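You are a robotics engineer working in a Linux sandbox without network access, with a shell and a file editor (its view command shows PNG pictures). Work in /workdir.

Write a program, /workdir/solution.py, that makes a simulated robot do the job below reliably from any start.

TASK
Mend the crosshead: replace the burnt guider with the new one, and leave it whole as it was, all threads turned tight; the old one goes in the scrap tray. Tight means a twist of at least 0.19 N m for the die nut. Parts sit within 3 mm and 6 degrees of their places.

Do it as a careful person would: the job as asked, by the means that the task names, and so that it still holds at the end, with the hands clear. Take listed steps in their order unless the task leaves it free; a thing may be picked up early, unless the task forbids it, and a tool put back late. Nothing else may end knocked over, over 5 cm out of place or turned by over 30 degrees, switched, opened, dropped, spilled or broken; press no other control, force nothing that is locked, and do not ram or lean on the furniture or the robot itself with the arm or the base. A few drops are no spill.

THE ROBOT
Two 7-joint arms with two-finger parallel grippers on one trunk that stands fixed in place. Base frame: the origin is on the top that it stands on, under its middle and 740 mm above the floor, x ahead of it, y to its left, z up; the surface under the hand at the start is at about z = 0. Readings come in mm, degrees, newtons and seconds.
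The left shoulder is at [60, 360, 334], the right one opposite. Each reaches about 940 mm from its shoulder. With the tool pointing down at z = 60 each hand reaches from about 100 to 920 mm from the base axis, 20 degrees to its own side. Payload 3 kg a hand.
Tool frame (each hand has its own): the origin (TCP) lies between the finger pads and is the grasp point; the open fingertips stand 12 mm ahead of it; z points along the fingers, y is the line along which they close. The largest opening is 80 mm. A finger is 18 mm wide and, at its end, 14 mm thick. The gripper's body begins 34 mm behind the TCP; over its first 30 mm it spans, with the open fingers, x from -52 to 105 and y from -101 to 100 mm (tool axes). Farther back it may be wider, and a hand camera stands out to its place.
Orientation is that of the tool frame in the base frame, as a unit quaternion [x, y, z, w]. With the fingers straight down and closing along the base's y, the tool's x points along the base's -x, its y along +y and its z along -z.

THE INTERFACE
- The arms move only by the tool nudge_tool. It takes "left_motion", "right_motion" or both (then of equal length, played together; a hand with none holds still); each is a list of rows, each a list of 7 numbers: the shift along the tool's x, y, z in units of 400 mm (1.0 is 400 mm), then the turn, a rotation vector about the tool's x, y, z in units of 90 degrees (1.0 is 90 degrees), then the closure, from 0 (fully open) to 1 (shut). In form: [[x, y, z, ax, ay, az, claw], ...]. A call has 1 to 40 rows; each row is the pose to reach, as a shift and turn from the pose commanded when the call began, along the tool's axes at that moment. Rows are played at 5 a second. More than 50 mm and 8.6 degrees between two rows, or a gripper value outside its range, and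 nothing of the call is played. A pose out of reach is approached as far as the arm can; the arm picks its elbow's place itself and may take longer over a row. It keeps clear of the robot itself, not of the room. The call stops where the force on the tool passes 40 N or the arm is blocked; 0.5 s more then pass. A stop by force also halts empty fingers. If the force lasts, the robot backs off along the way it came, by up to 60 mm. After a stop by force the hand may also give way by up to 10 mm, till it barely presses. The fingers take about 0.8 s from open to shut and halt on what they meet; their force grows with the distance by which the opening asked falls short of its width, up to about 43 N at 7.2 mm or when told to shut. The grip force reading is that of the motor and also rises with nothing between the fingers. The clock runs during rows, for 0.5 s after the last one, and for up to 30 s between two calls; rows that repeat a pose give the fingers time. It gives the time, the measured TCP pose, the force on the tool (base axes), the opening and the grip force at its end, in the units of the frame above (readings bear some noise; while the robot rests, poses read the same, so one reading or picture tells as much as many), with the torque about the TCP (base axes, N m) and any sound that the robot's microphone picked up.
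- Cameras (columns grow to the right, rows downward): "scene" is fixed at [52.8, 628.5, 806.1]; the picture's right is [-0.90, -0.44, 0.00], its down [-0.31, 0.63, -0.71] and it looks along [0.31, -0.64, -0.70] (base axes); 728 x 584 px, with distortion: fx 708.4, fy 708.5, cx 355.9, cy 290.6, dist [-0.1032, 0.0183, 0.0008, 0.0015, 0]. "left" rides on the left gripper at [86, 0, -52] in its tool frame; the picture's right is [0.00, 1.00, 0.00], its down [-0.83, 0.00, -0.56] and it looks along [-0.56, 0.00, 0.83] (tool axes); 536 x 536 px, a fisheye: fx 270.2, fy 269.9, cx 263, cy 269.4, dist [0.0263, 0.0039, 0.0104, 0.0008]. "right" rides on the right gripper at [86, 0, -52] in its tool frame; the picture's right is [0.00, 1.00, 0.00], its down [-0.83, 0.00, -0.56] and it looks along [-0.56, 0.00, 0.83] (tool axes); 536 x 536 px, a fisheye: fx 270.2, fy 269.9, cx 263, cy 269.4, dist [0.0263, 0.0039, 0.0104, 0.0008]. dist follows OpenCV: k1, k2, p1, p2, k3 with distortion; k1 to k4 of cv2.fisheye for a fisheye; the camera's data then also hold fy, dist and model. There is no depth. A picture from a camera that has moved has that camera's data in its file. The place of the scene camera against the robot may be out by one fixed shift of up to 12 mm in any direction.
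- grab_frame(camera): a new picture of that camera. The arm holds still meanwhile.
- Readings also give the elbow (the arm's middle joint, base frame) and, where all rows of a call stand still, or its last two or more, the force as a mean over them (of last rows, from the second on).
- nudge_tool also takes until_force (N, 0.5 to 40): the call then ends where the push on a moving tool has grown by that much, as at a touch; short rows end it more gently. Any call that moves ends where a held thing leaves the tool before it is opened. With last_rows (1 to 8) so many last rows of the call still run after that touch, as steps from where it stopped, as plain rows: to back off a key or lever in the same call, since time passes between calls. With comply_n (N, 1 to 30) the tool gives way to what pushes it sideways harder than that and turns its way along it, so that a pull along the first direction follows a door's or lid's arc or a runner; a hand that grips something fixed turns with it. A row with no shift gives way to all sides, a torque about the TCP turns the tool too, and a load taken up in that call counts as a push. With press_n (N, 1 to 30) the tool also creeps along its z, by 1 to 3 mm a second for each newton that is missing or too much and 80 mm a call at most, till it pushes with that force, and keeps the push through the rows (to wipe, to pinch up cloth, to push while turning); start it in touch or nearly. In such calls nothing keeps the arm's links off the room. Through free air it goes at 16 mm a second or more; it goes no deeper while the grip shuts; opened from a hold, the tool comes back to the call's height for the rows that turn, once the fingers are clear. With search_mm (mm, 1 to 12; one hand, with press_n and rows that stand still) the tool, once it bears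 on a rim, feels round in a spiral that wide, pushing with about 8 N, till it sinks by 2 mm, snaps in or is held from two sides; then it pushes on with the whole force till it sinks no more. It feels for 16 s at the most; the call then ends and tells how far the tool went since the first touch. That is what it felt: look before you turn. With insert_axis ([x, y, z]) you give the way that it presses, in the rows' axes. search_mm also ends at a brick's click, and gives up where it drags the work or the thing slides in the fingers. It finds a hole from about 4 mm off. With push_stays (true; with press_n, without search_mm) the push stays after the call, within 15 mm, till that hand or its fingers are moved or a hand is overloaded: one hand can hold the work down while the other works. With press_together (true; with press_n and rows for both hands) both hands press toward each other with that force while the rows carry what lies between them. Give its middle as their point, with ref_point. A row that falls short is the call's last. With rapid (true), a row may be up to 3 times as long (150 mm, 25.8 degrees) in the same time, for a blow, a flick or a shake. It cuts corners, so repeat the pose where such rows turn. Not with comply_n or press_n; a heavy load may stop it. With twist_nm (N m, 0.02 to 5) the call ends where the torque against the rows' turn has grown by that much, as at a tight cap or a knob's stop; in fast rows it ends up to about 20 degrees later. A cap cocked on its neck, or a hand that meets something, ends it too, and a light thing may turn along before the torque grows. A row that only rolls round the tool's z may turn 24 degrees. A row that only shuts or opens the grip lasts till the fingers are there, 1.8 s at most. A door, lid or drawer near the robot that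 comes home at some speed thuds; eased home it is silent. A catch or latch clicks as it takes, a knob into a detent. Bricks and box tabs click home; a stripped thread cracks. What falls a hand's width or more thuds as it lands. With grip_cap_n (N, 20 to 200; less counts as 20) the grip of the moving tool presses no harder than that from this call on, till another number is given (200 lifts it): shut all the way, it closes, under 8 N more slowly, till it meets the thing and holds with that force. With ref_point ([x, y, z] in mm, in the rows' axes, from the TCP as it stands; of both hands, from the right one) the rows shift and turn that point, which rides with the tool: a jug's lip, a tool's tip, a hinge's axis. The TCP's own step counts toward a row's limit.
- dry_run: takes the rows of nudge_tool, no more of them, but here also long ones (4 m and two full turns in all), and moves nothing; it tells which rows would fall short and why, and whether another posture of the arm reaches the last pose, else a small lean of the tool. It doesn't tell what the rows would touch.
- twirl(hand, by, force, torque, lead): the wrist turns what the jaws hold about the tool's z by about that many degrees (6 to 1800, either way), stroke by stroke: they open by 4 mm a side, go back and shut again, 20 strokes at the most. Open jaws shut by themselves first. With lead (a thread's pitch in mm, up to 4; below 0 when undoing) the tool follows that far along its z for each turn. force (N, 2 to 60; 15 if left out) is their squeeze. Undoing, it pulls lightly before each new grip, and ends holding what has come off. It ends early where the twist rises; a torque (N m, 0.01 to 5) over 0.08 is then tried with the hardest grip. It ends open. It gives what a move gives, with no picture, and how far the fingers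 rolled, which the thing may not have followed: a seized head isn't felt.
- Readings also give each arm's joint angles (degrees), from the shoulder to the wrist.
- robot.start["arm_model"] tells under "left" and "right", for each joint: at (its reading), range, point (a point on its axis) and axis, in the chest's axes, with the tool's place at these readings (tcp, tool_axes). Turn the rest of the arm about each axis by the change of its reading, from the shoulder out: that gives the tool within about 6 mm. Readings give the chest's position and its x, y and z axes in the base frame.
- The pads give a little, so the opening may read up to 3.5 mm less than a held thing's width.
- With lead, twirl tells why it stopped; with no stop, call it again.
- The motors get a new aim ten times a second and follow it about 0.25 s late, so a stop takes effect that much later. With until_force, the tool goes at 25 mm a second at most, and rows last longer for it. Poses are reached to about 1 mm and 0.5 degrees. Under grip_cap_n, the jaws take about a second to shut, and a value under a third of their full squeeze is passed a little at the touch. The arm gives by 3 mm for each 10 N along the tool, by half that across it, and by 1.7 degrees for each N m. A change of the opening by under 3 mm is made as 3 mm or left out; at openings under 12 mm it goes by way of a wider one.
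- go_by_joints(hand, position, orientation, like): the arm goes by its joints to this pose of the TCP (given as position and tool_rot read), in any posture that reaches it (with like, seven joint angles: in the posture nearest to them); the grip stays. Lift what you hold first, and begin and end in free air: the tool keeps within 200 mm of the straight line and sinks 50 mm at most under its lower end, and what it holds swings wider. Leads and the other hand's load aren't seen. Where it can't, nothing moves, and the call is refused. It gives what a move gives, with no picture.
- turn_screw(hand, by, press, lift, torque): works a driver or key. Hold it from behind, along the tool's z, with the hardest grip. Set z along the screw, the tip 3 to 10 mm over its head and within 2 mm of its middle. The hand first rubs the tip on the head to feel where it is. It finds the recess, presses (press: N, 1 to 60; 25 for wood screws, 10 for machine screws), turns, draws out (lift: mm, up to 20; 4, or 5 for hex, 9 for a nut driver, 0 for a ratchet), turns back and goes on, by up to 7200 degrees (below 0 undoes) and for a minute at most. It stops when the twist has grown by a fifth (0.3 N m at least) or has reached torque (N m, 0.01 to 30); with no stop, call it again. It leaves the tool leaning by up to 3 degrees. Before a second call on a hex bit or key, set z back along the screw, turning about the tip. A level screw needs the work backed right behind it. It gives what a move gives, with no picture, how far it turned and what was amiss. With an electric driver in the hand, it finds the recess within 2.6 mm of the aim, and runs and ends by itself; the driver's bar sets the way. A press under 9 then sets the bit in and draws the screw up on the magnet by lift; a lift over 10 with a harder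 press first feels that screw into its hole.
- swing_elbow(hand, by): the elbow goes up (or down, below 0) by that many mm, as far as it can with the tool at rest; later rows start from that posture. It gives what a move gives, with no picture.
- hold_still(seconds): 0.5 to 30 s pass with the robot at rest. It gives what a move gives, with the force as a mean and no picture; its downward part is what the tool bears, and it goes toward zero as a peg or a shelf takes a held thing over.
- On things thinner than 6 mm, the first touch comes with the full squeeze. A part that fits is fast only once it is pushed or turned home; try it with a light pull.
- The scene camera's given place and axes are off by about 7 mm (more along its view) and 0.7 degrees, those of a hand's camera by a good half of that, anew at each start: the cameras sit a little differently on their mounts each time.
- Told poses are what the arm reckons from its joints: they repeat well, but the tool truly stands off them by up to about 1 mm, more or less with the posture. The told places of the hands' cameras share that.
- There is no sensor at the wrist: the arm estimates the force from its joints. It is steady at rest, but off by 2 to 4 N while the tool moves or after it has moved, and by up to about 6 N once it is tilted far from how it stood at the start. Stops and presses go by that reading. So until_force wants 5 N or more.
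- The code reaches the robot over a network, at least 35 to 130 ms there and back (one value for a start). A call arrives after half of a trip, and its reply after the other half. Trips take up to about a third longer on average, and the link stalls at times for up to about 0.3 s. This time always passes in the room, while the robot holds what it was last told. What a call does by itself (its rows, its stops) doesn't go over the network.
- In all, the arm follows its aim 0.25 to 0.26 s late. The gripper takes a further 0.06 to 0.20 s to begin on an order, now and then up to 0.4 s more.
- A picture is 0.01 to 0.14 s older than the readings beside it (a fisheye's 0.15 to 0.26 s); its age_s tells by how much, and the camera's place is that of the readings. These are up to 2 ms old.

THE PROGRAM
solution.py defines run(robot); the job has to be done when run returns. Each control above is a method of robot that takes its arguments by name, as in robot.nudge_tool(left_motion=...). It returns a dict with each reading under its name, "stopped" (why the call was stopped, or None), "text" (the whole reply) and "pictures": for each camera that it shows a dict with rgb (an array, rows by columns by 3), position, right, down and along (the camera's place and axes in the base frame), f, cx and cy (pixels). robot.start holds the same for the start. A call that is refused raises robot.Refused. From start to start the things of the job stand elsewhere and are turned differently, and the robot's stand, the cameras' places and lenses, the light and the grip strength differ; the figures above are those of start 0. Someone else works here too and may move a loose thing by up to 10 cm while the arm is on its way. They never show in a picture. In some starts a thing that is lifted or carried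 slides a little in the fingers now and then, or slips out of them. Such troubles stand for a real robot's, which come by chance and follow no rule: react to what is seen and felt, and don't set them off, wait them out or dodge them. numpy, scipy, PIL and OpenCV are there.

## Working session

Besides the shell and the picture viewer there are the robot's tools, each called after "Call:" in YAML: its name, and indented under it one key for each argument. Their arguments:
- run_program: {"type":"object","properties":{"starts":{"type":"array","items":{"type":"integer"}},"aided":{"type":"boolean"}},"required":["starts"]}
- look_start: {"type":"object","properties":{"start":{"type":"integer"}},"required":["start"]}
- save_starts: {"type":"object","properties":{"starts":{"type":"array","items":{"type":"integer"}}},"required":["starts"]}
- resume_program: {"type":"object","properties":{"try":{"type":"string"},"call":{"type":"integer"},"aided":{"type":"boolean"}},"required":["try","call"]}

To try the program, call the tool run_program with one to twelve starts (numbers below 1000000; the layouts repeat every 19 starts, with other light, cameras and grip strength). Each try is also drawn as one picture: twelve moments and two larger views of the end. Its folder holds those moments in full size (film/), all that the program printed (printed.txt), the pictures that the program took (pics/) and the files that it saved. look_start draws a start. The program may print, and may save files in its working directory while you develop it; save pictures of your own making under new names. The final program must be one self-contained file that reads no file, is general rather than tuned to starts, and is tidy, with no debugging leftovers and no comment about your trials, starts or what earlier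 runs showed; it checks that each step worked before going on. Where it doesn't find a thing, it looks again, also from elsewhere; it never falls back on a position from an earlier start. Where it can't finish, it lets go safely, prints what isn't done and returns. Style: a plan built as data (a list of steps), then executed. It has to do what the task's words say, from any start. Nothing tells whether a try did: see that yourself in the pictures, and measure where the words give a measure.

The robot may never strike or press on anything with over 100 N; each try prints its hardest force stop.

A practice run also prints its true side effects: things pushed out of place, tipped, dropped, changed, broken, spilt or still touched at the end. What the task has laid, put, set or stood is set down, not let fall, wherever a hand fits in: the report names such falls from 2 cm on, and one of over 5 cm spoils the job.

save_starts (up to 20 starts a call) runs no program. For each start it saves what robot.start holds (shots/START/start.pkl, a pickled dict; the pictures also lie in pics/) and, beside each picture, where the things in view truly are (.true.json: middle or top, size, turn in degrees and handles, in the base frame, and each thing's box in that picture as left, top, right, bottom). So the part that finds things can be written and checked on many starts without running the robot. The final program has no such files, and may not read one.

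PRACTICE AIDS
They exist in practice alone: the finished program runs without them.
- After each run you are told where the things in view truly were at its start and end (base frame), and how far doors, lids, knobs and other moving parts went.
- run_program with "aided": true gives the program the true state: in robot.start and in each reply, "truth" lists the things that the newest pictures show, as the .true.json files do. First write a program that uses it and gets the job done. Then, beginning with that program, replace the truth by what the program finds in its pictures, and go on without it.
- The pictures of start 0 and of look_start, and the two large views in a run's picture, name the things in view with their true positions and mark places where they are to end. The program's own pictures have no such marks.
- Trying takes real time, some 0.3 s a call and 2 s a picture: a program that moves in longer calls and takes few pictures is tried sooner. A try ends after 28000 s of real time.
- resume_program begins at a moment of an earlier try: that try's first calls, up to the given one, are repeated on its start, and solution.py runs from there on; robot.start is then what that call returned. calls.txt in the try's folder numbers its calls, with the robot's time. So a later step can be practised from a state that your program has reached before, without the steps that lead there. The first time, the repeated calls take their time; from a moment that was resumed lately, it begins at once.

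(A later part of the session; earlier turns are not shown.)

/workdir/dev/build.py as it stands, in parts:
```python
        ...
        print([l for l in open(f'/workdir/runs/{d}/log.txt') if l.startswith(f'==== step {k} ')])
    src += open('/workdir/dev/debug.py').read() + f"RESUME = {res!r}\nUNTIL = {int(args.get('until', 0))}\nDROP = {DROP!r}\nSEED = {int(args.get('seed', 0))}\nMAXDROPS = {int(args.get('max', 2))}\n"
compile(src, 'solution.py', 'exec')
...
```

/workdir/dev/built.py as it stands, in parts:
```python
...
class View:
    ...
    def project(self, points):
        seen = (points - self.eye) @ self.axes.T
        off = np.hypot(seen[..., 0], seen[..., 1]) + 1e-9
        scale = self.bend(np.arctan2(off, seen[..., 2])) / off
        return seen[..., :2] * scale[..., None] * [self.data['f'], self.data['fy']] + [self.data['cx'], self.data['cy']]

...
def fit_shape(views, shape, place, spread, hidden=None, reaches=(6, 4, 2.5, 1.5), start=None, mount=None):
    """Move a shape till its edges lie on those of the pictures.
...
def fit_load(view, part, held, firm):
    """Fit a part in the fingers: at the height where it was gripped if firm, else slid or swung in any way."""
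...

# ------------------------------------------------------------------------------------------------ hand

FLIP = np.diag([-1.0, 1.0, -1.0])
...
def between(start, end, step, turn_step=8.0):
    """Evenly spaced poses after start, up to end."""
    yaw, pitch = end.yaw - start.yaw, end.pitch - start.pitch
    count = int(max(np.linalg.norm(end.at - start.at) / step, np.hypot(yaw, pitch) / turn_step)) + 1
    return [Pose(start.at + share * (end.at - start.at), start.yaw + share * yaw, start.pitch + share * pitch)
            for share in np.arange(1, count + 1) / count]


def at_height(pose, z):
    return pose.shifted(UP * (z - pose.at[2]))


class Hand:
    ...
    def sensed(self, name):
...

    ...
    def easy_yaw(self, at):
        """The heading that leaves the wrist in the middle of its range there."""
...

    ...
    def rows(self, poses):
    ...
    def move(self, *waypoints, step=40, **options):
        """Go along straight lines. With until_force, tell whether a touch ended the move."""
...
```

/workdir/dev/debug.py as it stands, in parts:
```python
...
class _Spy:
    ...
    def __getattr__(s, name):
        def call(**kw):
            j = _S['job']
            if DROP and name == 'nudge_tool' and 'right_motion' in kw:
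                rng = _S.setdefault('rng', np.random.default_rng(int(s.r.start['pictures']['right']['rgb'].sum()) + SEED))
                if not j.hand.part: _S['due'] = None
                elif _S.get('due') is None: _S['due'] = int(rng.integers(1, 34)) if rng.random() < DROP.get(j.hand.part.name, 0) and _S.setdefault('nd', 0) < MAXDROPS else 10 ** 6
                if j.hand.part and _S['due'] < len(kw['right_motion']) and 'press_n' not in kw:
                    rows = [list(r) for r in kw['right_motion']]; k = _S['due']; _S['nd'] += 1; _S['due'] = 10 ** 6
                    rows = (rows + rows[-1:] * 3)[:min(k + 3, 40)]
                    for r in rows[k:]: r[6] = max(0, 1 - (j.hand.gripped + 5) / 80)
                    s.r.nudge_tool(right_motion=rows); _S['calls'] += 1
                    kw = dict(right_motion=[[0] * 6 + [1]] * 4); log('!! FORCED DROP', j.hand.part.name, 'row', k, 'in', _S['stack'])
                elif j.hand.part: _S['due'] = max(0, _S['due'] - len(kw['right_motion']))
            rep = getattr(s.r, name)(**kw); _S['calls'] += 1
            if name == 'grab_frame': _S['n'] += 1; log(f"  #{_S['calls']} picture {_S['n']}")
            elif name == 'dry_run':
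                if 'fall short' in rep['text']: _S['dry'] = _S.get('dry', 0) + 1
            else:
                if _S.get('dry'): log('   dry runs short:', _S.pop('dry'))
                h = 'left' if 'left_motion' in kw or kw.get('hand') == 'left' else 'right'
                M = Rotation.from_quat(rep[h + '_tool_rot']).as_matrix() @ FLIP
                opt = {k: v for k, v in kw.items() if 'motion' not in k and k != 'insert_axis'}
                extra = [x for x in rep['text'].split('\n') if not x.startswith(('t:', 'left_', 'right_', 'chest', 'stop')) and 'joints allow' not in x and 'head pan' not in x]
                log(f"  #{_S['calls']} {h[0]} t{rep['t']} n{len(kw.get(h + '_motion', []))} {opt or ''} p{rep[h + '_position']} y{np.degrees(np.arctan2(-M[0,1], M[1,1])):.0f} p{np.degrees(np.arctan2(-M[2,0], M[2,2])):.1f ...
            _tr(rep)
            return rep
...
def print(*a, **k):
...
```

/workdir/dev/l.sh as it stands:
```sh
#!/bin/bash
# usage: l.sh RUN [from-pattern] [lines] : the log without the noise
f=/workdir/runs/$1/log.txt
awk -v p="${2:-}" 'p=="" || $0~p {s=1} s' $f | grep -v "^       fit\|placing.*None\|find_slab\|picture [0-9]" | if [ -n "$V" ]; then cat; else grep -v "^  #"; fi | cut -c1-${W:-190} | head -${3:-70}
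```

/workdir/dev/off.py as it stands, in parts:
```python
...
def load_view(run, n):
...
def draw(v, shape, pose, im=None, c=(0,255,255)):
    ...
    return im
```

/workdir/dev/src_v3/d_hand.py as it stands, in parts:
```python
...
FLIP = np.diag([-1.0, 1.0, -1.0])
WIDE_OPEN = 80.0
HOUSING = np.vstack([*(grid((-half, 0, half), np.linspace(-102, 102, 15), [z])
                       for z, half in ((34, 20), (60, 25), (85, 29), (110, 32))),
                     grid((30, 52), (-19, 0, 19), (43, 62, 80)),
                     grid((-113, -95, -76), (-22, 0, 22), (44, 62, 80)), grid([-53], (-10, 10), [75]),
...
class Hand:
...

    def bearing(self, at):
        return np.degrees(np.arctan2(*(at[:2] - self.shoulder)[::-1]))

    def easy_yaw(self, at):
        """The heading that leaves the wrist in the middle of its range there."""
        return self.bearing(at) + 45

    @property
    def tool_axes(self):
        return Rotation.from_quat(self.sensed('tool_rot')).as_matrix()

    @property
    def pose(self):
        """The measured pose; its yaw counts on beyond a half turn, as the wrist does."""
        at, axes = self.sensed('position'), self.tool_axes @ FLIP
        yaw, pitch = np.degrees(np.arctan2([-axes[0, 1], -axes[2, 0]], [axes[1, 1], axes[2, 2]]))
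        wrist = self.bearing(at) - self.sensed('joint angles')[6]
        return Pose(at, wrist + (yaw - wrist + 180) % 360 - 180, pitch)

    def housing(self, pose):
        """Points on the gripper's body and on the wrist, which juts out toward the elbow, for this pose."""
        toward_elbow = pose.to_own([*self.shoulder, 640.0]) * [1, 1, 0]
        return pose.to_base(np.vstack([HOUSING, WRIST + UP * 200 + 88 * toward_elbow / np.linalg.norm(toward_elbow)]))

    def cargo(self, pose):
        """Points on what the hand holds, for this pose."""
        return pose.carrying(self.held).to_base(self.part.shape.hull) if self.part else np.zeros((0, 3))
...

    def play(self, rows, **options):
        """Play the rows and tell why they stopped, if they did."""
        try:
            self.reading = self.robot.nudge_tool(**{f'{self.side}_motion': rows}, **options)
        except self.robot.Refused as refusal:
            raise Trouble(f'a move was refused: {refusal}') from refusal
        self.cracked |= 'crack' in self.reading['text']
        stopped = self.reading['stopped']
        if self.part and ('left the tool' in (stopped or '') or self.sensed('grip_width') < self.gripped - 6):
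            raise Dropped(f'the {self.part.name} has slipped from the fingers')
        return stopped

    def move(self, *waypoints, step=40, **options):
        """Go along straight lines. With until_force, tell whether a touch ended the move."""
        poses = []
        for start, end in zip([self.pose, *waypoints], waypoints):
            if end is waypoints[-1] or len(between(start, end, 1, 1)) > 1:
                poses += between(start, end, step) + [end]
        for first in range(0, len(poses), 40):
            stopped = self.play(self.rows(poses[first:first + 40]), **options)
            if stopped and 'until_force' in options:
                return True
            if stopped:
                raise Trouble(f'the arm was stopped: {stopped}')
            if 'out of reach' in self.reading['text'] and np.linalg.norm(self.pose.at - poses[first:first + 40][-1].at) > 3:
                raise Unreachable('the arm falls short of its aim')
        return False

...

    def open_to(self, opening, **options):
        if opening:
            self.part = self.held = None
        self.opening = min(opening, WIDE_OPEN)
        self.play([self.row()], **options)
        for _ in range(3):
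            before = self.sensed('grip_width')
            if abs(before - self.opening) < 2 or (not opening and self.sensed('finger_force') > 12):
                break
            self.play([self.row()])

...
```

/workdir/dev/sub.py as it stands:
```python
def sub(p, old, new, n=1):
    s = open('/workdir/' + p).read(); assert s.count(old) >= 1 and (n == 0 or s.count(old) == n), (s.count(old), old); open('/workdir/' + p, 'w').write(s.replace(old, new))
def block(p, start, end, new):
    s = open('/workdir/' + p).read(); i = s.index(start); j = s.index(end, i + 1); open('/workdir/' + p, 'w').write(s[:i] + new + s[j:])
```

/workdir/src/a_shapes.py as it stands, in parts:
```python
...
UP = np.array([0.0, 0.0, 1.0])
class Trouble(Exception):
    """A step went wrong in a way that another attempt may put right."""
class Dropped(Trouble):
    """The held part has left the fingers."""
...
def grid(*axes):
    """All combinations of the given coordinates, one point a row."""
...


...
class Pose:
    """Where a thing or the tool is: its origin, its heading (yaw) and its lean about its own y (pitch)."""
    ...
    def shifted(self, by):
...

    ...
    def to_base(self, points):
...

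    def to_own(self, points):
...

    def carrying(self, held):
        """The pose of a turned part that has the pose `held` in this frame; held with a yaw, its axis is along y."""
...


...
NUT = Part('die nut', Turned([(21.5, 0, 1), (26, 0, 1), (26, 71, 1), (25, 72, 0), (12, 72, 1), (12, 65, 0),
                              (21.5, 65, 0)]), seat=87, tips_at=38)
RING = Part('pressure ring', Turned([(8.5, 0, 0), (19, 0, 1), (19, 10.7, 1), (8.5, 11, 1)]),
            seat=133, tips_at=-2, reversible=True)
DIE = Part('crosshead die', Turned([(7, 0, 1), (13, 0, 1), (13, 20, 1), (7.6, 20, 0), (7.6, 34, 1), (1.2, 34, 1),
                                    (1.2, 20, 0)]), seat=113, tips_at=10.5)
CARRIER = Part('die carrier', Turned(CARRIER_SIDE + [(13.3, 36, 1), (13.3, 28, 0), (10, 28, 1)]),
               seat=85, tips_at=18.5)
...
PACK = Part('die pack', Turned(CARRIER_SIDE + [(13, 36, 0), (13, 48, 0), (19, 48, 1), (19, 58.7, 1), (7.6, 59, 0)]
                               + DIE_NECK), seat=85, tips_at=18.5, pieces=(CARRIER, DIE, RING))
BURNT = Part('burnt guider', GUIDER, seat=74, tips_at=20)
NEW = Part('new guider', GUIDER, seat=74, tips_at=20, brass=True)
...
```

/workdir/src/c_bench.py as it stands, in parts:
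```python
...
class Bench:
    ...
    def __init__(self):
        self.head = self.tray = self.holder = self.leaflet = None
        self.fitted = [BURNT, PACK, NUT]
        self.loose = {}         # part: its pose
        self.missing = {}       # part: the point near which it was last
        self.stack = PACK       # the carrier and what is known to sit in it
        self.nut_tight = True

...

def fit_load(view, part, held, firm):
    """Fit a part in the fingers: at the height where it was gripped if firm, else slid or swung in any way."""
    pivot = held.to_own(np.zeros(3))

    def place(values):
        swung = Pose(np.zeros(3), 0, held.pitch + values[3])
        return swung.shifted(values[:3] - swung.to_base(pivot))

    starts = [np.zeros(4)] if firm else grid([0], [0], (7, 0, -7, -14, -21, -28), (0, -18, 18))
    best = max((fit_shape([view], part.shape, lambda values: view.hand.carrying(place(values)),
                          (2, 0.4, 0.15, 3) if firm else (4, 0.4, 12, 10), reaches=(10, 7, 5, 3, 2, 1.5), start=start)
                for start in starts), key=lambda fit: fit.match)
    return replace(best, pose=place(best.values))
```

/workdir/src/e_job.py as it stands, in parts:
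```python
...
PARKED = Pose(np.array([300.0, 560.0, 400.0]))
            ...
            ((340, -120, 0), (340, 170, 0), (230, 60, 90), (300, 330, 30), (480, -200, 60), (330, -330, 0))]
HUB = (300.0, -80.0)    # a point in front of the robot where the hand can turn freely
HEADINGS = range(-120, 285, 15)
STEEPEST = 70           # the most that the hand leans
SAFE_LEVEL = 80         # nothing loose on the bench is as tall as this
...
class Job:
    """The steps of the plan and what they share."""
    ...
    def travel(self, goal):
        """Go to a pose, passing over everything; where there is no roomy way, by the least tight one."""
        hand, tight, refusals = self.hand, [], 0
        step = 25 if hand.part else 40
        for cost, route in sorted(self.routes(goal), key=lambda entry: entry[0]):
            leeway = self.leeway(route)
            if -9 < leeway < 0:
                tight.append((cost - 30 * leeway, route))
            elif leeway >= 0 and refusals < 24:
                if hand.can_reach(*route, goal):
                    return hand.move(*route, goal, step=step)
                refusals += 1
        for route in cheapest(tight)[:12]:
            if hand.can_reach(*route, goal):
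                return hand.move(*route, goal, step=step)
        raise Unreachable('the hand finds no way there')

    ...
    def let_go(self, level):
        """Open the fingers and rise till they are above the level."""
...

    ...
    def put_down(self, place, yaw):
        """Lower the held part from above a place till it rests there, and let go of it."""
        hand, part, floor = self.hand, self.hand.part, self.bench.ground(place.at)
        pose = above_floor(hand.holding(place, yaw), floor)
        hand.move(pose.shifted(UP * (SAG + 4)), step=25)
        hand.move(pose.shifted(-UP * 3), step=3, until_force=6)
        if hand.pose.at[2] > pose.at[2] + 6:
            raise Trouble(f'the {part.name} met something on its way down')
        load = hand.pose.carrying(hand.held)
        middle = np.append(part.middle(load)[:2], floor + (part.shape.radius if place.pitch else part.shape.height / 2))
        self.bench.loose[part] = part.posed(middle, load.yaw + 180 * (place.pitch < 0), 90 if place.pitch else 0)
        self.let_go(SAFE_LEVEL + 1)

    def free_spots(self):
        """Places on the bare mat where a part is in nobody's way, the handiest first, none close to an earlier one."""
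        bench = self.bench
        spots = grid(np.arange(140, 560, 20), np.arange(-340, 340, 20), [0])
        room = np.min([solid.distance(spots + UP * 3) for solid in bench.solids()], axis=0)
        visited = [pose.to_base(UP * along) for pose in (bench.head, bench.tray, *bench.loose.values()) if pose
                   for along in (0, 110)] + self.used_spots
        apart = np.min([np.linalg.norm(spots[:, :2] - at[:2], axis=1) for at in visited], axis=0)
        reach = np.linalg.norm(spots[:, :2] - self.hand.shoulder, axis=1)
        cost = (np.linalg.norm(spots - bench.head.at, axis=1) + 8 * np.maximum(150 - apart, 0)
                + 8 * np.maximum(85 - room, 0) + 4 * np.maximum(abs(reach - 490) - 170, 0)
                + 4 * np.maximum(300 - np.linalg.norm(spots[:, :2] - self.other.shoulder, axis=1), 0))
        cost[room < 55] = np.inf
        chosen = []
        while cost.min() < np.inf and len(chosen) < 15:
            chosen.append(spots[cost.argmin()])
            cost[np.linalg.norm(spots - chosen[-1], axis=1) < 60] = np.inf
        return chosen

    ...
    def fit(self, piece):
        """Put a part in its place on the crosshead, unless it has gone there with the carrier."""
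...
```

```bash
cd /workdir; W=210 dev/l.sh 026_start109 "" 200 | grep -v "choose_grasp\|sight_head\|is_bare\|>> recover\|>> retrieve\|placing" | head -70 | cut -c1-150; V=1 W=220 dev/l.sh 026_start109 "step 10" 200 | grep -B12 -m1 "no way"
```

```text
      T new guider [305, 150, 99] y-140 t0; die carrier [293, 90, 31] y-85 t90; crosshead die [152, -4, 13] y18 t90; pressure ring [501, 55, 19] y11 t
==== step 8 fit the die carrier (after call 0, t 289.7)
>> take  die carrier
    near die carrier P([310.3  92.3  30.5] y185 p90.0) -> P([310.5  92.8  30.5] y184 p90.0) 0.69
      T die carrier [293, 90, 100] y-85 t90
>> insert  die carrier
>> park 
      T die carrier [478, -221, 102] y-120 t90
      T burnt guider [363, -119, 29] y-135 t0
      T die carrier [479, -220, 44] y-120 t90
      T die carrier [480, -220, 19] y-119 t89
!! Trying again: the die carrier cannot be brought to its seat as it is held.
>> take  die carrier
    near die carrier P([ 496.1 -228.8   19. ] y150 p90.0) -> P([ 494.6 -228.2   19. ] y150 p90.0) 0.68
      T die carrier [479, -220, 101] y-119 t90
>> insert  die carrier
      T die carrier [304, 149, 162] y-138 t1
    fit_load  die carrier P([-28.8  -0.  -13.4] y0 p65.0) True -> Fit([-0.2 -0.3 -0.  -0.2] m0.60)
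    fit_load  die carrier P([-28.8  -0.  -13.4] y0 p65.0) False -> Fit([-0.1 -0.3 -0.1 -0.2] m0.61)
      T die carrier [306, 150, 150] y-138 t0
      T die carrier [306, 150, 103] y-138 t0
    height_on_head  die carrier  -> 0.13
==== step 9 fit the die (after call 37, t 345.9)
>> take  crosshead die
    near crosshead die P([157.5 -19.   13. ] y109 p90.0) -> P([157.9 -21.3  13. ] y109 p90.0) 0.51
      T crosshead die [151, -4, 94] y20 t90
>> insert  crosshead die
>> park 
      T crosshead die [139, -78, 94] y29 t90
      T crosshead die [140, -78, 37] y30 t90
      T crosshead die [139, -78, 13] y30 t90
!! Trying again: the crosshead die cannot be brought to its seat as it is held.
>> take  crosshead die
   dry runs short: 1
    near crosshead die P([148.9 -94.4  13. ] y120 p90.0) -> P([148.4 -91.9  13. ] y120 p90.0) 0.49
      T crosshead die [140, -77, 95] y31 t90
>> insert  crosshead die
>> park 
      T crosshead die [360, 20, 93] y15 t90
      T crosshead die [360, 19, 37] y16 t91
      T crosshead die [361, 19, 13] y16 t91
!! Trying again: the crosshead die cannot be brought to its seat as it is held.
>> take  crosshead die
    near crosshead die P([364.5   3.3  13. ] y105 p90.0) -> P([365.3   2.9  13. ] y105 p90.0) 0.67
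      T crosshead die [361, 19, 93] y15 t90
>> insert  crosshead die
      T crosshead die [305, 151, 160] y-48 t0
    fit_load  crosshead die P([-20.2   0.  -12.9] y0 p65.0) True -> Fit([-0.8 -0.4  0.   0.2] m0.43)
    fit_load  crosshead die P([-20.2   0.  -12.9] y0 p65.0) False -> Fit([  1.8  -0.  -24.7 -11.5] m0.56)
      T crosshead die [306, 151, 210] y-48 t0
    fit_load  crosshead die P([-20.2   0.  -12.9] y0 p65.0) False -> Fit([ -0.5  -0.3 -27.  -10.2] m0.55)
      T crosshead die [310, 130, 161] y-47 t12
      T crosshead die [311, 129, 140] y-47 t11
      T crosshead die [326, -22, 16] y75 t130
      T crosshead die [320, -30, 13] y140 t90
    height_on_head  crosshead die  -> None
!! Trying again: the crosshead die does not sit in its place.
    height_on_head  crosshead die  -> None
>> search   [305.4 150.1   0. ]
    anywhere crosshead die -> P([309.9 -43.4  13. ] y49 p90.0) 0.66
>> take  crosshead die
    near crosshead die P([309.9 -43.4  13. ] y49 p90.0) -> P([310.2 -42.2  13. ] y49 p90.0) 0.68
      T crosshead die [320, -30, 94] y139 t90
>> insert  crosshead die
      T crosshead die [305, 150, 160] y-87 t0
    fit_load  crosshead die P([-19.3   0.  -15.1] y0 p60.0) True -> Fit([-2.2 -0.5 -0.   4.1] m0.50)
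    fit_load  crosshead die P([-19.3   0.  -15.1] y0 p60.0) False -> Fit([ -7.3  -0.3   0.7 -11. ] m0.57)
      T crosshead die [305, 152, 151] y-87 t4
      T crosshead die [304, 152, 137] y-86 t7
      T crosshead die [305, 150, 130] y-86 t0
    placing  P([305.4 150.1 138.5] y0 p0.0) -> P([305.4 150.1 144.2] y105 p-65.0)
  #161 r t542.7 n28  p[305.5, 150.6, 178.8] y105 p-64.8 F[3.0, -0.6, 0.1] Mz0.32 w37.3 f27.1 q7 -101.3  
      T pressure ring [305, 151, 173] y7 t1
    fit_load  pressure ring P([-10.2   0.   -4.7] y0 p65.0) True -> Fit([ 0.2 -0.1  0.  -1.9] m0.69)
    fit_load  pressure ring P([-10.2   0.   -4.7] y0 p65.0) False -> Fit([-0.3 -0.1  0.4 -2.4] m0.70)
    sight_head   -> P([305.5 149.9   0. ] y-0 p0.0)
  #163 r t544.1 n2  p[305.3, 149.5, 166.2] y105 p-63.3 F[3.0, -0.7, 0.2] Mz0.32 w37.3 f27.3 q7 -101.4  
      T pressure ring [306, 149, 160] y7 t2
  #164 r t546.3 n8 {'until_force': 7} p[305.5, 150.4, 144.5] y105 p-63.3 F[3.1, -2.2, -0.2] Mz0.38 w37.3 f27.0 q7 -102.7 stopped in row 8 (right hand): the force on the tool changed by as much as was asked; the commanded
      T pressure ring [306, 150, 139] y7 t1
  #165 r t547.5 n1  p[305.5, 150.4, 144.5] y105 p-63.3 F[3.1, -2.1, -0.2] Mz0.37 w51.3 f0.0 q7 -102.7  
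  #166 r t549.2 n5  p[305.3, 149.9, 243.2] y105 p-63.3 F[1.8, -1.0, 0.4] Mz0.3 w51.3 f0.0 q7 -92.6  
!! Trying again: the hand finds no way there.
```

```bash
cd /workdir; grep -n "picture\|fit_load  crosshead" runs/026_start109/log.txt | grep -B1 "fit_load" | cut -c1-100; V=1 W=220 dev/l.sh 026_start109 "no way" 6; cd dev; python - <<'E'
from off import *
ims=[]
for n in (11,12):
    v,b,T=load_view('026_start109',n)
    if not v.part: continue
    for firm in (True,False):
        f=fit_load(v,v.part,v.held,firm)
        im=cv2.resize(v.data['rgb'][:,:,::-1],None,fx=4,fy=4,interpolation=cv2.INTER_CUBIC)
        draw(v,v.part.shape,v.hand.carrying(f.pose),im)
        u=(v.project(v.hand.at)*4).astype(int); ims.append(im[u[1]-380:u[1]+180,u[0]-260:u[0]+260])
cv2.imwrite('/tmp/m.png',np.vstack([np.hstack(ims[k:k+2]) for k in range(0,len(ims),2)]))
E
cat > /workdir/solution.py <<'E'
def run(robot):
    pass
E
```

```text
166:  #86 picture 11
167:    fit_load  crosshead die P([-20.2   0.  -12.9] y0 p65.0) True -> Fit([-0.8 -0.4  0.   0.2] m0
168:    fit_load  crosshead die P([-20.2   0.  -12.9] y0 p65.0) False -> Fit([  1.8  -0.  -24.7 -11.
171:  #88 picture 12
172:    fit_load  crosshead die P([-20.2   0.  -12.9] y0 p65.0) False -> Fit([ -0.5  -0.3 -27.  -10.
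--
232:  #124 picture 20
233:    fit_load  crosshead die P([-19.3   0.  -15.1] y0 p60.0) True -> Fit([-2.2 -0.5 -0.   4.1] m0
234:    fit_load  crosshead die P([-19.3   0.  -15.1] y0 p60.0) False -> Fit([ -7.3  -0.3   0.7 -11.
!! Trying again: the hand finds no way there.
>> recover  the hand finds no way there
   dry runs short: 24
  #191 r t553.5 n1  p[305.3, 150.0, 243.0] y105 p-63.3 F[1.8, -0.9, 0.3] Mz0.32 w65.3 f0.1 q7 -92.7  
  #192 r t554.6 n2  p[305.3, 150.0, 243.0] y105 p-63.3 F[1.8, -1.0, 0.4] Mz0.31 w65.3 f0.1 q7 -92.7  
!! Trying again: the hand finds no way there.
```

View /tmp/m.png

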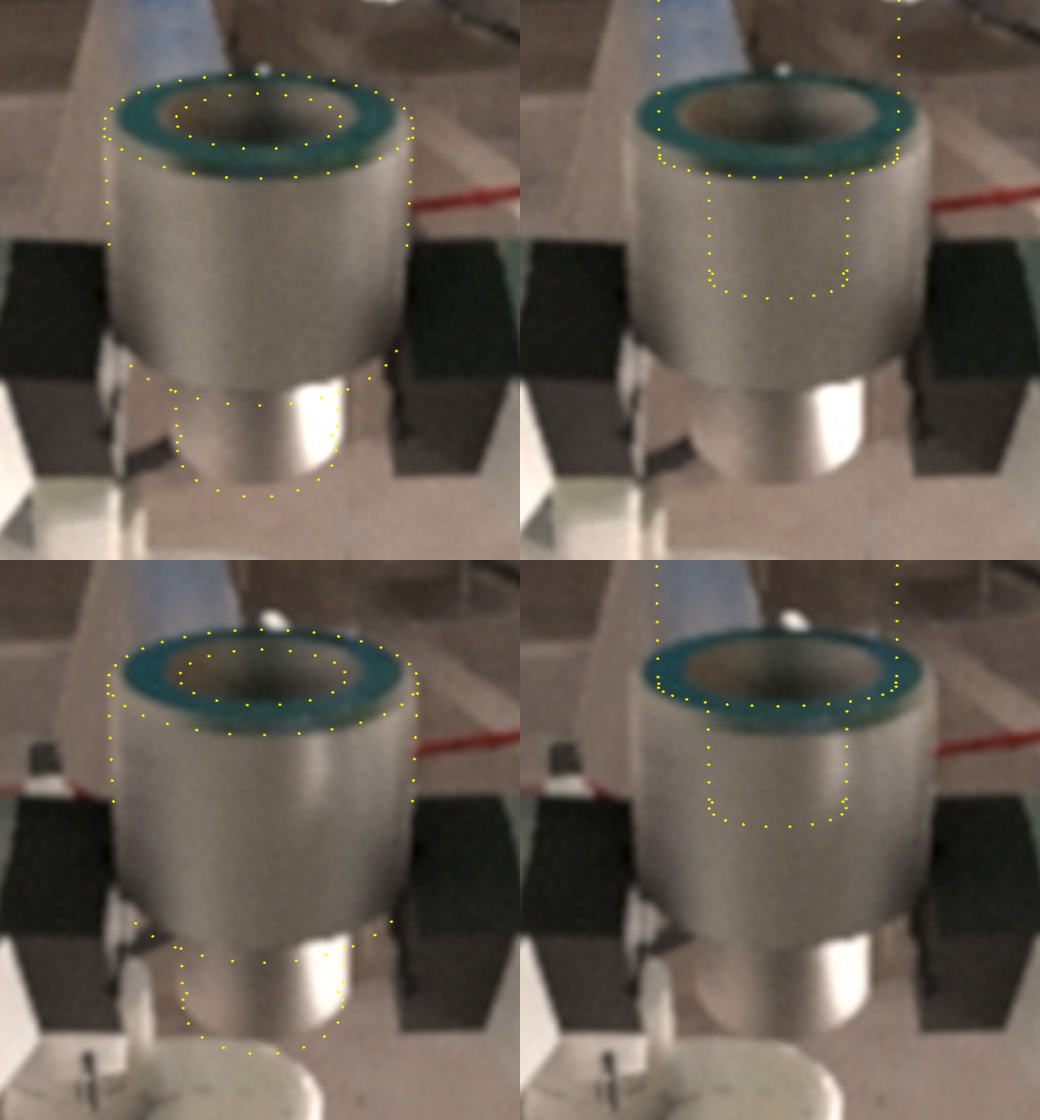

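```bash
cd /workdir; for r in 021_start100 021_start110 020_start84 020_start86 022_start101; do echo $r $(tail -1 runs/$r/calls.txt); done; grep -n "544\|549\|55[0-9]\.[0-9] s" runs/026_start109/calls.txt | head
```

```text
021_start100 222 364.8 s nudge_tool
021_start110 201 299.2 s nudge_tool
020_start84 218 344.2 s nudge_tool
020_start86 205 339.4 s nudge_tool
022_start101 233 395.4 s nudge_tool
304:304 544.1 s nudge_tool
307:307 549.2 s nudge_tool
308:308 549.3 s dry_run
309:309 549.4 s dry_run
310:310 549.5 s dry_run
311:311 549.6 s dry_run
312:312 549.7 s dry_run
313:313 549.9 s dry_run
314:314 550.0 s dry_run
315:315 550.1 s dry_run
```

Call:
resume_program:
  try: "021_start100"
  call: 222

```text
start 100: the program ran to its end; ended at 365 s after 0 calls; force stops 0; side effects: none; picture: runs/027_start100/film.png
truly, at the start (base frame, mm): new guider middle [301.0, 36.0, 25.0], turned -127.0 degrees; crosshead die middle [305.0, 150.0, 130.0], turned -90.0 degrees; pressure ring middle [305.0, 150.0, 139.0], turned -90.0 degrees; die nut middle [305.0, 150.0, 115.0], turned -90.0 degrees; scrap top [364.0, -88.0, 4.0], turned -112.0 degrees; scrap tray middle [364.0, -88.0, 18.0], turned -112.0 degrees; leaflet middle [509.0, 241.0, 133.0], turned -81.0 degrees
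truly, at the end (base frame, mm): new guider middle [305.0, 149.0, 99.0], turned 146.0 degrees; crosshead die middle [305.0, 149.0, 130.0], turned -90.0 degrees; pressure ring middle [305.0, 149.0, 139.0], turned -90.0 degrees; die nut middle [305.0, 150.0, 115.0], turned -97.0 degrees; burnt guider middle [364.0, -89.0, 29.0], turned -73.0 degrees; scrap top [364.0, -88.0, 4.0], turned -112.0 degrees; leaflet middle [509.0, 241.0, 133.0], turned -81.0 degrees; scrap tray middle [364.0, -88.0, 18.0], turned -112.0 degrees
```

Call:
resume_program:
  try: "022_start101"
  call: 233

```text
start 101: the program ran to its end; ended at 395 s after 0 calls; force stops 0; side effects: none; picture: runs/028_start101/film.png
truly, at the start (base frame, mm): new guider middle [270.0, -140.0, 25.0], turned 21.0 degrees; crosshead die middle [255.0, 100.0, 130.0], turned -90.0 degrees; pressure ring middle [255.0, 100.0, 139.0], turned -90.0 degrees; die nut middle [255.0, 100.0, 115.0], turned -90.0 degrees; scrap top [358.0, -43.0, 4.0], turned -158.0 degrees; leaflet middle [591.0, 107.0, 133.0], turned -87.0 degrees; scrap tray middle [358.0, -43.0, 18.0], turned -158.0 degrees
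truly, at the end (base frame, mm): die carrier middle [255.0, 100.0, 103.0], turned -90.0 degrees; crosshead die middle [255.0, 100.0, 130.0], turned -90.0 degrees; pressure ring middle [255.0, 99.0, 139.0], turned -90.0 degrees; die nut middle [442.0, 204.0, 26.0], turned 152.0 degrees; burnt guider middle [357.0, -44.0, 29.0], turned -121.0 degrees; scrap top [358.0, -43.0, 4.0], turned -158.0 degrees; scrap tray middle [358.0, -43.0, 18.0], turned -158.0 degrees; leaflet middle [591.0, 107.0, 133.0], turned -87.0 degrees
```

```bash
cd /workdir/dev; python - <<'E'
from sub import *
block('src/c_bench.py', 'def fit_load(', '# ------------------------------------------------------------------------------------------------ hand' if False else "    return replace(best, pose=place(best.values))", '''def fit_load(view, part, held, firm):
    """Fit a part in the fingers: at the height where it was gripped if firm, else slid or swung in any way."""
    pivot, (radii, heights) = held.to_own(np.zeros(3)), part.shape.corners.T
    widest = heights[radii > part.shape.radius - 0.5]

    def place(values):
        swung = Pose(np.zeros(3), 0, held.pitch + values[3])
        return swung.shifted(values[:3] - swung.to_base(pivot))

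    def between_pads(fit):
        axis = place(fit.values).to_base(np.outer(np.linspace(widest.min(), widest.max(), 20), UP))
        return (abs(axis + UP) < [10, 10, 12]).all(1).any()

    starts = [np.zeros(4)] if firm else grid([0], [0], (7, 0, -7, -14, -21, -28), (0, -18, 18))
    best = max((fit_shape([view], part.shape, lambda values: view.hand.carrying(place(values)),
                          (2, 0.4, 0.15, 3) if firm else (4, 0.4, 12, 10), reaches=(10, 7, 5, 3, 2, 1.5), start=start)
                for start in starts), key=lambda fit: fit.match * between_pads(fit))
''')
E
python - <<'E'
from off import *
for n in (11,12,20):
    v,b,T=load_view('026_start109',n); print([(f.values, round(f.match,2)) for f in (fit_load(v,v.part,v.held,firm) for firm in (True,False))])
E
cd ..; cat src/*.py > solution.py; cat >> solution.py <<'E'

def run(robot):
    j = Job(robot); h = j.hand; j.other.move(PARKED)
    h.move(Pose(np.array([450., -200, 330]), 45, 25)); h.move(Pose(np.array([305., 150, 300]), 105, -63)); h.move(Pose(np.array([305., 150, 243]), 105, -63))
    print(h.pose, h.sensed('joint angles'))
    for goal in ([Pose(np.array([305., 150, 243]), 105, 0), Pose(np.array([305., 150, 174]), 105, 0)], [Pose(np.array([305., 150, 243]), 105, -30)], [h.pose]):
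        poses = []
        for start, end in zip([h.pose, *goal], goal): poses += between(start, end, 1000, 60)
        print(robot.dry_run(right_motion=h.rows(poses))['text'][:400])
    print(robot.start['arm_model']['right'])
E
```

```text
[(array([-0.8 , -0.38,  0.  ,  0.21]), 0.43), (array([  1.07,  -0.12,   1.35, -20.4 ]), 0.49)]
[(array([-1.38,  0.08,  0.01,  0.25]), 0.45), (array([ 0.53,  0.42, -2.11,  1.05]), 0.48)]
[(array([-2.17, -0.46, -0.01,  4.14]), 0.5), (array([ -7.32,  -0.32,   0.7 , -10.98]), 0.57)]
```

Call:
run_program:
  starts: [109]
  aided: true

```text
start 109: the program ran to its end; ended at 9 s after 7 calls; force stops 0; side effects: none; picture: runs/029_start109/film.png
truly, at the start (base frame, mm): new guider middle [427.0, 66.0, 25.0], turned -155.0 degrees; crosshead die middle [305.0, 150.0, 130.0], turned -90.0 degrees; pressure ring middle [305.0, 150.0, 139.0], turned -90.0 degrees; die nut middle [305.0, 150.0, 115.0], turned -90.0 degrees; scrap top [364.0, -118.0, 4.0], turned -60.0 degrees; leaflet middle [605.0, 119.0, 133.0], turned -82.0 degrees
truly, at the end (base frame, mm): new guider middle [427.0, 66.0, 25.0], turned -155.0 degrees; crosshead die middle [305.0, 150.0, 130.0], turned -90.0 degrees; pressure ring middle [305.0, 150.0, 139.0], turned -90.0 degrees; die nut middle [305.0, 150.0, 115.0], turned -90.0 degrees; scrap top [364.0, -118.0, 4.0], turned -60.0 degrees; leaflet middle [605.0, 119.0, 133.0], turned -82.0 degrees; scrap tray middle [364.0, -118.0, 18.0], turned -60.0 degrees
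Pose(at=array([305. , 150.2, 243.1]), yaw=np.float64(105.12254933810982), pitch=np.float64(-62.841472055448165)) [  69.1    4.8  -12.7  136.5  104.9   44.3 -136.9]
every row is in reach
every row is in reach
every row is in reach
{'at': [31.08, 11.58, 4.8, 89.6, -0.98, 78.88, 36.02], 'range': [[-164.0, 164.0], [-99.0, 99.0], [-164.0, 164.0], [6.0, 174.0], [-164.0, 164.0], [-33.0, 179.0], [-209.0, 119.0]], 'point': [[60.0, -360.0, 0.0], [60.0, -360.0, 0.0], [114.3, -327.2, 309.6], [179.7, -279.7, 293.1], [498.3, -50.2, 299.8], [498.3, -50.2, 299.8], [569.5, 1.5, 192.7]], 'axis': [[0.0, 0.0, 1.0], [-0.5163, 0.8564, 0.0], [0.172, 0.1037, 0.9796], [-0.5848, 0.811, 0.0168], [0.7939, 0.5764, -0.1933], [-0.5875, 0.8092, 0.0], [-0.0004, -0.0003, -1.0]], 'slides': [False, False, False, False, False, False, False], 'tcp': [569.5, 1.5, 92.7], 'tool_axes': [[-1.0, 0.0007, 0.0004], [0.0007, 1.0, -0.0003], [-0.0004, -0.0003, -1.0]]}
```

```bash
cd /workdir; cat src/*.py > solution.py; cat >> solution.py <<'E'

def run(robot):
    j = Job(robot); h = j.hand
    print(h.pose, h.sensed('joint angles'), h.sensed('elbow'))
    p = h.pose
    for goal in ([replace(p, pitch=0), Pose(p.at - UP * 70, p.yaw, 0)], [replace(p, pitch=-30)], [at_height(p, 420)]):
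        poses = []
        for start, end in zip([h.pose, *goal], goal): poses += between(start, end, 1000, 60)
        print(robot.dry_run(right_motion=h.rows(poses))['text'][:500])
    h.move(at_height(p, 420)); print(h.pose, h.sensed('joint angles'))
    goal = Pose(np.array([*HUB, 420.]), h.easy_yaw(np.array(HUB)))
    r = robot.go_by_joints(hand='right', position=list(goal.at), orientation=list(Rotation.from_matrix(goal.axes @ FLIP).as_quat()), like=[40, 0, 5, 110, 0, 70, -45])
    print(r['text'][:900])
E
```

```text
(no output)
```

Call:
resume_program:
  try: "026_start109"
  call: 307
  aided: true

```text
start 109: the program ran to its end; ended at 554 s after 5 calls; force stops 0; side effects: xh ring was dropped, not set down; xh die was dropped, not set down; xh carrier was dropped, not set down; picture: runs/030_start109/film.png
truly, at the start (base frame, mm): new guider middle [427.0, 66.0, 25.0], turned -155.0 degrees; crosshead die middle [305.0, 150.0, 130.0], turned -90.0 degrees; pressure ring middle [305.0, 150.0, 139.0], turned -90.0 degrees; die nut middle [305.0, 150.0, 115.0], turned -90.0 degrees; scrap top [364.0, -118.0, 4.0], turned -60.0 degrees; leaflet middle [605.0, 119.0, 133.0], turned -82.0 degrees
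truly, at the end (base frame, mm): new guider middle [305.0, 150.0, 99.0], turned -140.0 degrees; die carrier middle [305.0, 150.0, 103.0], turned -139.0 degrees; crosshead die middle [305.0, 150.0, 130.0], turned -86.0 degrees; pressure ring middle [305.0, 151.0, 139.0], turned 6.0 degrees; die nut middle [160.0, 59.0, 36.0], turned -56.0 degrees; burnt guider middle [363.0, -119.0, 29.0], turned -135.0 degrees; scrap top [364.0, -118.0, 4.0], turned -60.0 degrees; scrap tray middle [364.0, -118.0, 18.0], turned -60.0 degrees
Pose(at=array([305.7, 148.9, 244.7]), yaw=np.float64(105.03525453094767), pitch=np.float64(-63.1327976231998)) [154.  -59.5 -93.1 145.1  22.8  -8.3 -92.2] [ 342.9 -407.1  491.1]
right hand would fall short: row 2, 3 (row 2: joint 1 at its end (1 is at the shoulder); short by 2.0 mm and 9.0 degrees; another posture of the arm reaches the last pose)
every row is in reach
every row is in reach
Pose(at=array([305.1, 148.8, 420.1]), yaw=np.float64(104.89839527923743), pitch=np.float64(-63.14366701207926)) [133.9 -41.4 -66.6 139.8  29.1  10.8 -75.4]
t: 554.3
left_position: [299.3, 560.2, 399.9]
left_tool_rot: [0.0, 1.0, 0.0, 0.0]
left_contact_force: [-0.1, -0.5, 1.1]
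left_moment: [0.06, -0.09, -0.11]
left_grip_width: 80.0
left_finger_force: 0.0
left_joint angles: [-12.8, -49.4, -20.8, 148.3, -15.9, 79.5, -23.7]
left_elbow: [-131.1, 347.0, 598.1]
right_position: [300.2, -80.0, 420.5]
right_tool_rot: [0.734, -0.679, 0.0, -0.003]
right_contact_force: [2.0, 0.4, -0.7]
right_moment: [-0.11, 0.03, 0.16]
right_grip_width: 80.0
right_finger_force: 0.1
right_joint angles: [50.5, -34.8, -0.9, 138.9, -0.5, 75.6, -44.5]
right_elbow: [-11.0, -448.0, 641.0]
chest position: [-0.2, -0.1, 334.0]
chest axes: [[1.0, 0.0, 0.0], [0.0, 1.0, 0.0], [0.0, 0.0, 1.0]]
```

```bash
cd /workdir/dev; cp -r ../src src_v4; python - <<'E'
from sub import *
sub('src/c_bench.py', "self.fitted = [BURNT, PACK, NUT]", "self.fitted = [BURNT, CARRIER, DIE, RING, NUT]")
sub('src/c_bench.py', "self.stack = PACK  ", "self.stack = CARRIER  ")
sub('src/d_hand.py', "WIDE_OPEN = 80.0\n", """WIDE_OPEN = 80.0
HUB = (300.0, -80.0)    # a point in front of the robot where the right hand can turn freely
EASY_JOINTS = [50, -35, 0, 139, 0, 76, -45]
""")
sub('src/e_job.py', "HUB = (300.0, -80.0)    # a point in front of the robot where the hand can turn freely\n", "")
sub('src/d_hand.py', "    def open_to(self", '''    @property
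    def contorted(self):
        return abs(self.sensed('joint angles')[2]) > 55

    def unwind(self):
        """Rise high over everything and bring the arm back into an easy posture."""
        self.play(self.rows(between(self.pose, at_height(self.pose, 420), 40)))
        goal = Pose(np.array([*HUB, 420.0]), self.easy_yaw(np.array(HUB)))
        self.order(self.robot.go_by_joints, hand=self.side, position=list(goal.at), like=EASY_JOINTS,
                   orientation=list(Rotation.from_matrix(goal.axes @ FLIP).as_quat()))

    def open_to(self''')
block('src/d_hand.py', "    def play(self", "    def move(self", '''    def order(self, control, **arguments):
        """Have the robot move, and tell why it stopped, if it did."""
        try:
            self.reading = control(**arguments)
        except self.robot.Refused as refusal:
            raise Trouble(f'a move was refused: {refusal}') from refusal
        self.cracked |= 'crack' in self.reading['text']
        stopped = self.reading['stopped']
        if self.part and ('left the tool' in (stopped or '') or self.sensed('grip_width') < self.gripped - 6):
            raise Dropped(f'the {self.part.name} has slipped from the fingers')
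        return stopped

    def play(self, rows, **options):
        return self.order(self.robot.nudge_tool, **{f'{self.side}_motion': rows}, **options)

''')
sub('src/e_job.py', """        step = 25 if hand.part else 40
""", """        step = 25 if hand.part else 40
        if hand.contorted and not hand.part:
            hand.unwind()
""")
sub('src/e_job.py', """            self.let_go(SAFE_LEVEL + 1)
        while bench.missing:""", """            self.let_go(SAFE_LEVEL + 1)
        if isinstance(trouble, Unreachable):
            hand.unwind()
        while bench.missing:""")
block('src/e_job.py', "        visited = [pose.to_base", "        reach = np.linalg.norm(spots", '''        busy = [pose.to_base(UP * along) for pose in (bench.head, bench.tray, bench.loose.get(NEW)) if pose
                for along in (0, 110)]
        crowding = sum(np.maximum(berth - np.linalg.norm(spots[:, :2] - at[:2], axis=1), 0)
                       for berth, points in ((150, busy), (90, self.used_spots)) for at in points)
''')
sub('src/e_job.py', "+ 8 * np.maximum(150 - apart, 0)", "+ 4 * crowding")
sub('dev/debug.py', "q7 {rep[h + '_joint angles'][6]}", "q{[int(a) for a in rep[h + '_joint angles']]}")
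sub('dev/debug.py', "opt = {k: v for k, v in kw.items() if 'motion' not in k and k != 'insert_axis'}", "opt = 'UNWIND' if name == 'go_by_joints' else {k: v for k, v in kw.items() if 'motion' not in k and k != 'insert_axis'}")
E
cd ..; python dev/build.py; cat dev/sum.py
```

```text
# usage: sum.py prefix  : short account of each run
import sys, glob, re
for d in sorted(sum((glob.glob(f'/workdir/runs/{a}*') for a in sys.argv[1:]), [])):
    L = open(d + '/log.txt').read().split('\n')
    print(d.split('/')[-1], f"L{int(d.split('start')[-1]) % 19}", 'searches', sum('search_mm' in l for l in L), '|', ' | '.join(l[3:110].replace('Trying again: ', '') for l in L if l.startswith('!!')))
```

Call:
run_program:
  starts: [109]
  aided: true

```text
start 109: the program ran to its end; ended at 508 s after 306 calls; force stops 2, the hardest at 40 N; side effects: none; picture: runs/031_start109/film.png
truly, at the start (base frame, mm): new guider middle [427.0, 66.0, 25.0], turned -155.0 degrees; crosshead die middle [305.0, 150.0, 130.0], turned -90.0 degrees; pressure ring middle [305.0, 150.0, 139.0], turned -90.0 degrees; die nut middle [305.0, 150.0, 115.0], turned -90.0 degrees; scrap top [364.0, -118.0, 4.0], turned -60.0 degrees; leaflet middle [605.0, 119.0, 133.0], turned -82.0 degrees
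truly, at the end (base frame, mm): new guider middle [305.0, 150.0, 99.0], turned -140.0 degrees; crosshead die middle [305.0, 149.0, 130.0], turned -90.0 degrees; pressure ring middle [305.0, 149.0, 139.0], turned -88.0 degrees; die nut middle [305.0, 150.0, 115.0], turned 164.0 degrees; burnt guider middle [364.0, -119.0, 29.0], turned -133.0 degrees; scrap top [364.0, -118.0, 4.0], turned -60.0 degrees; leaflet middle [605.0, 119.0, 133.0], turned -82.0 degrees; scrap tray middle [364.0, -118.0, 18.0], turned -60.0 degrees
The crosshead is mended.
cpu 38 calls 306 pics 37
```

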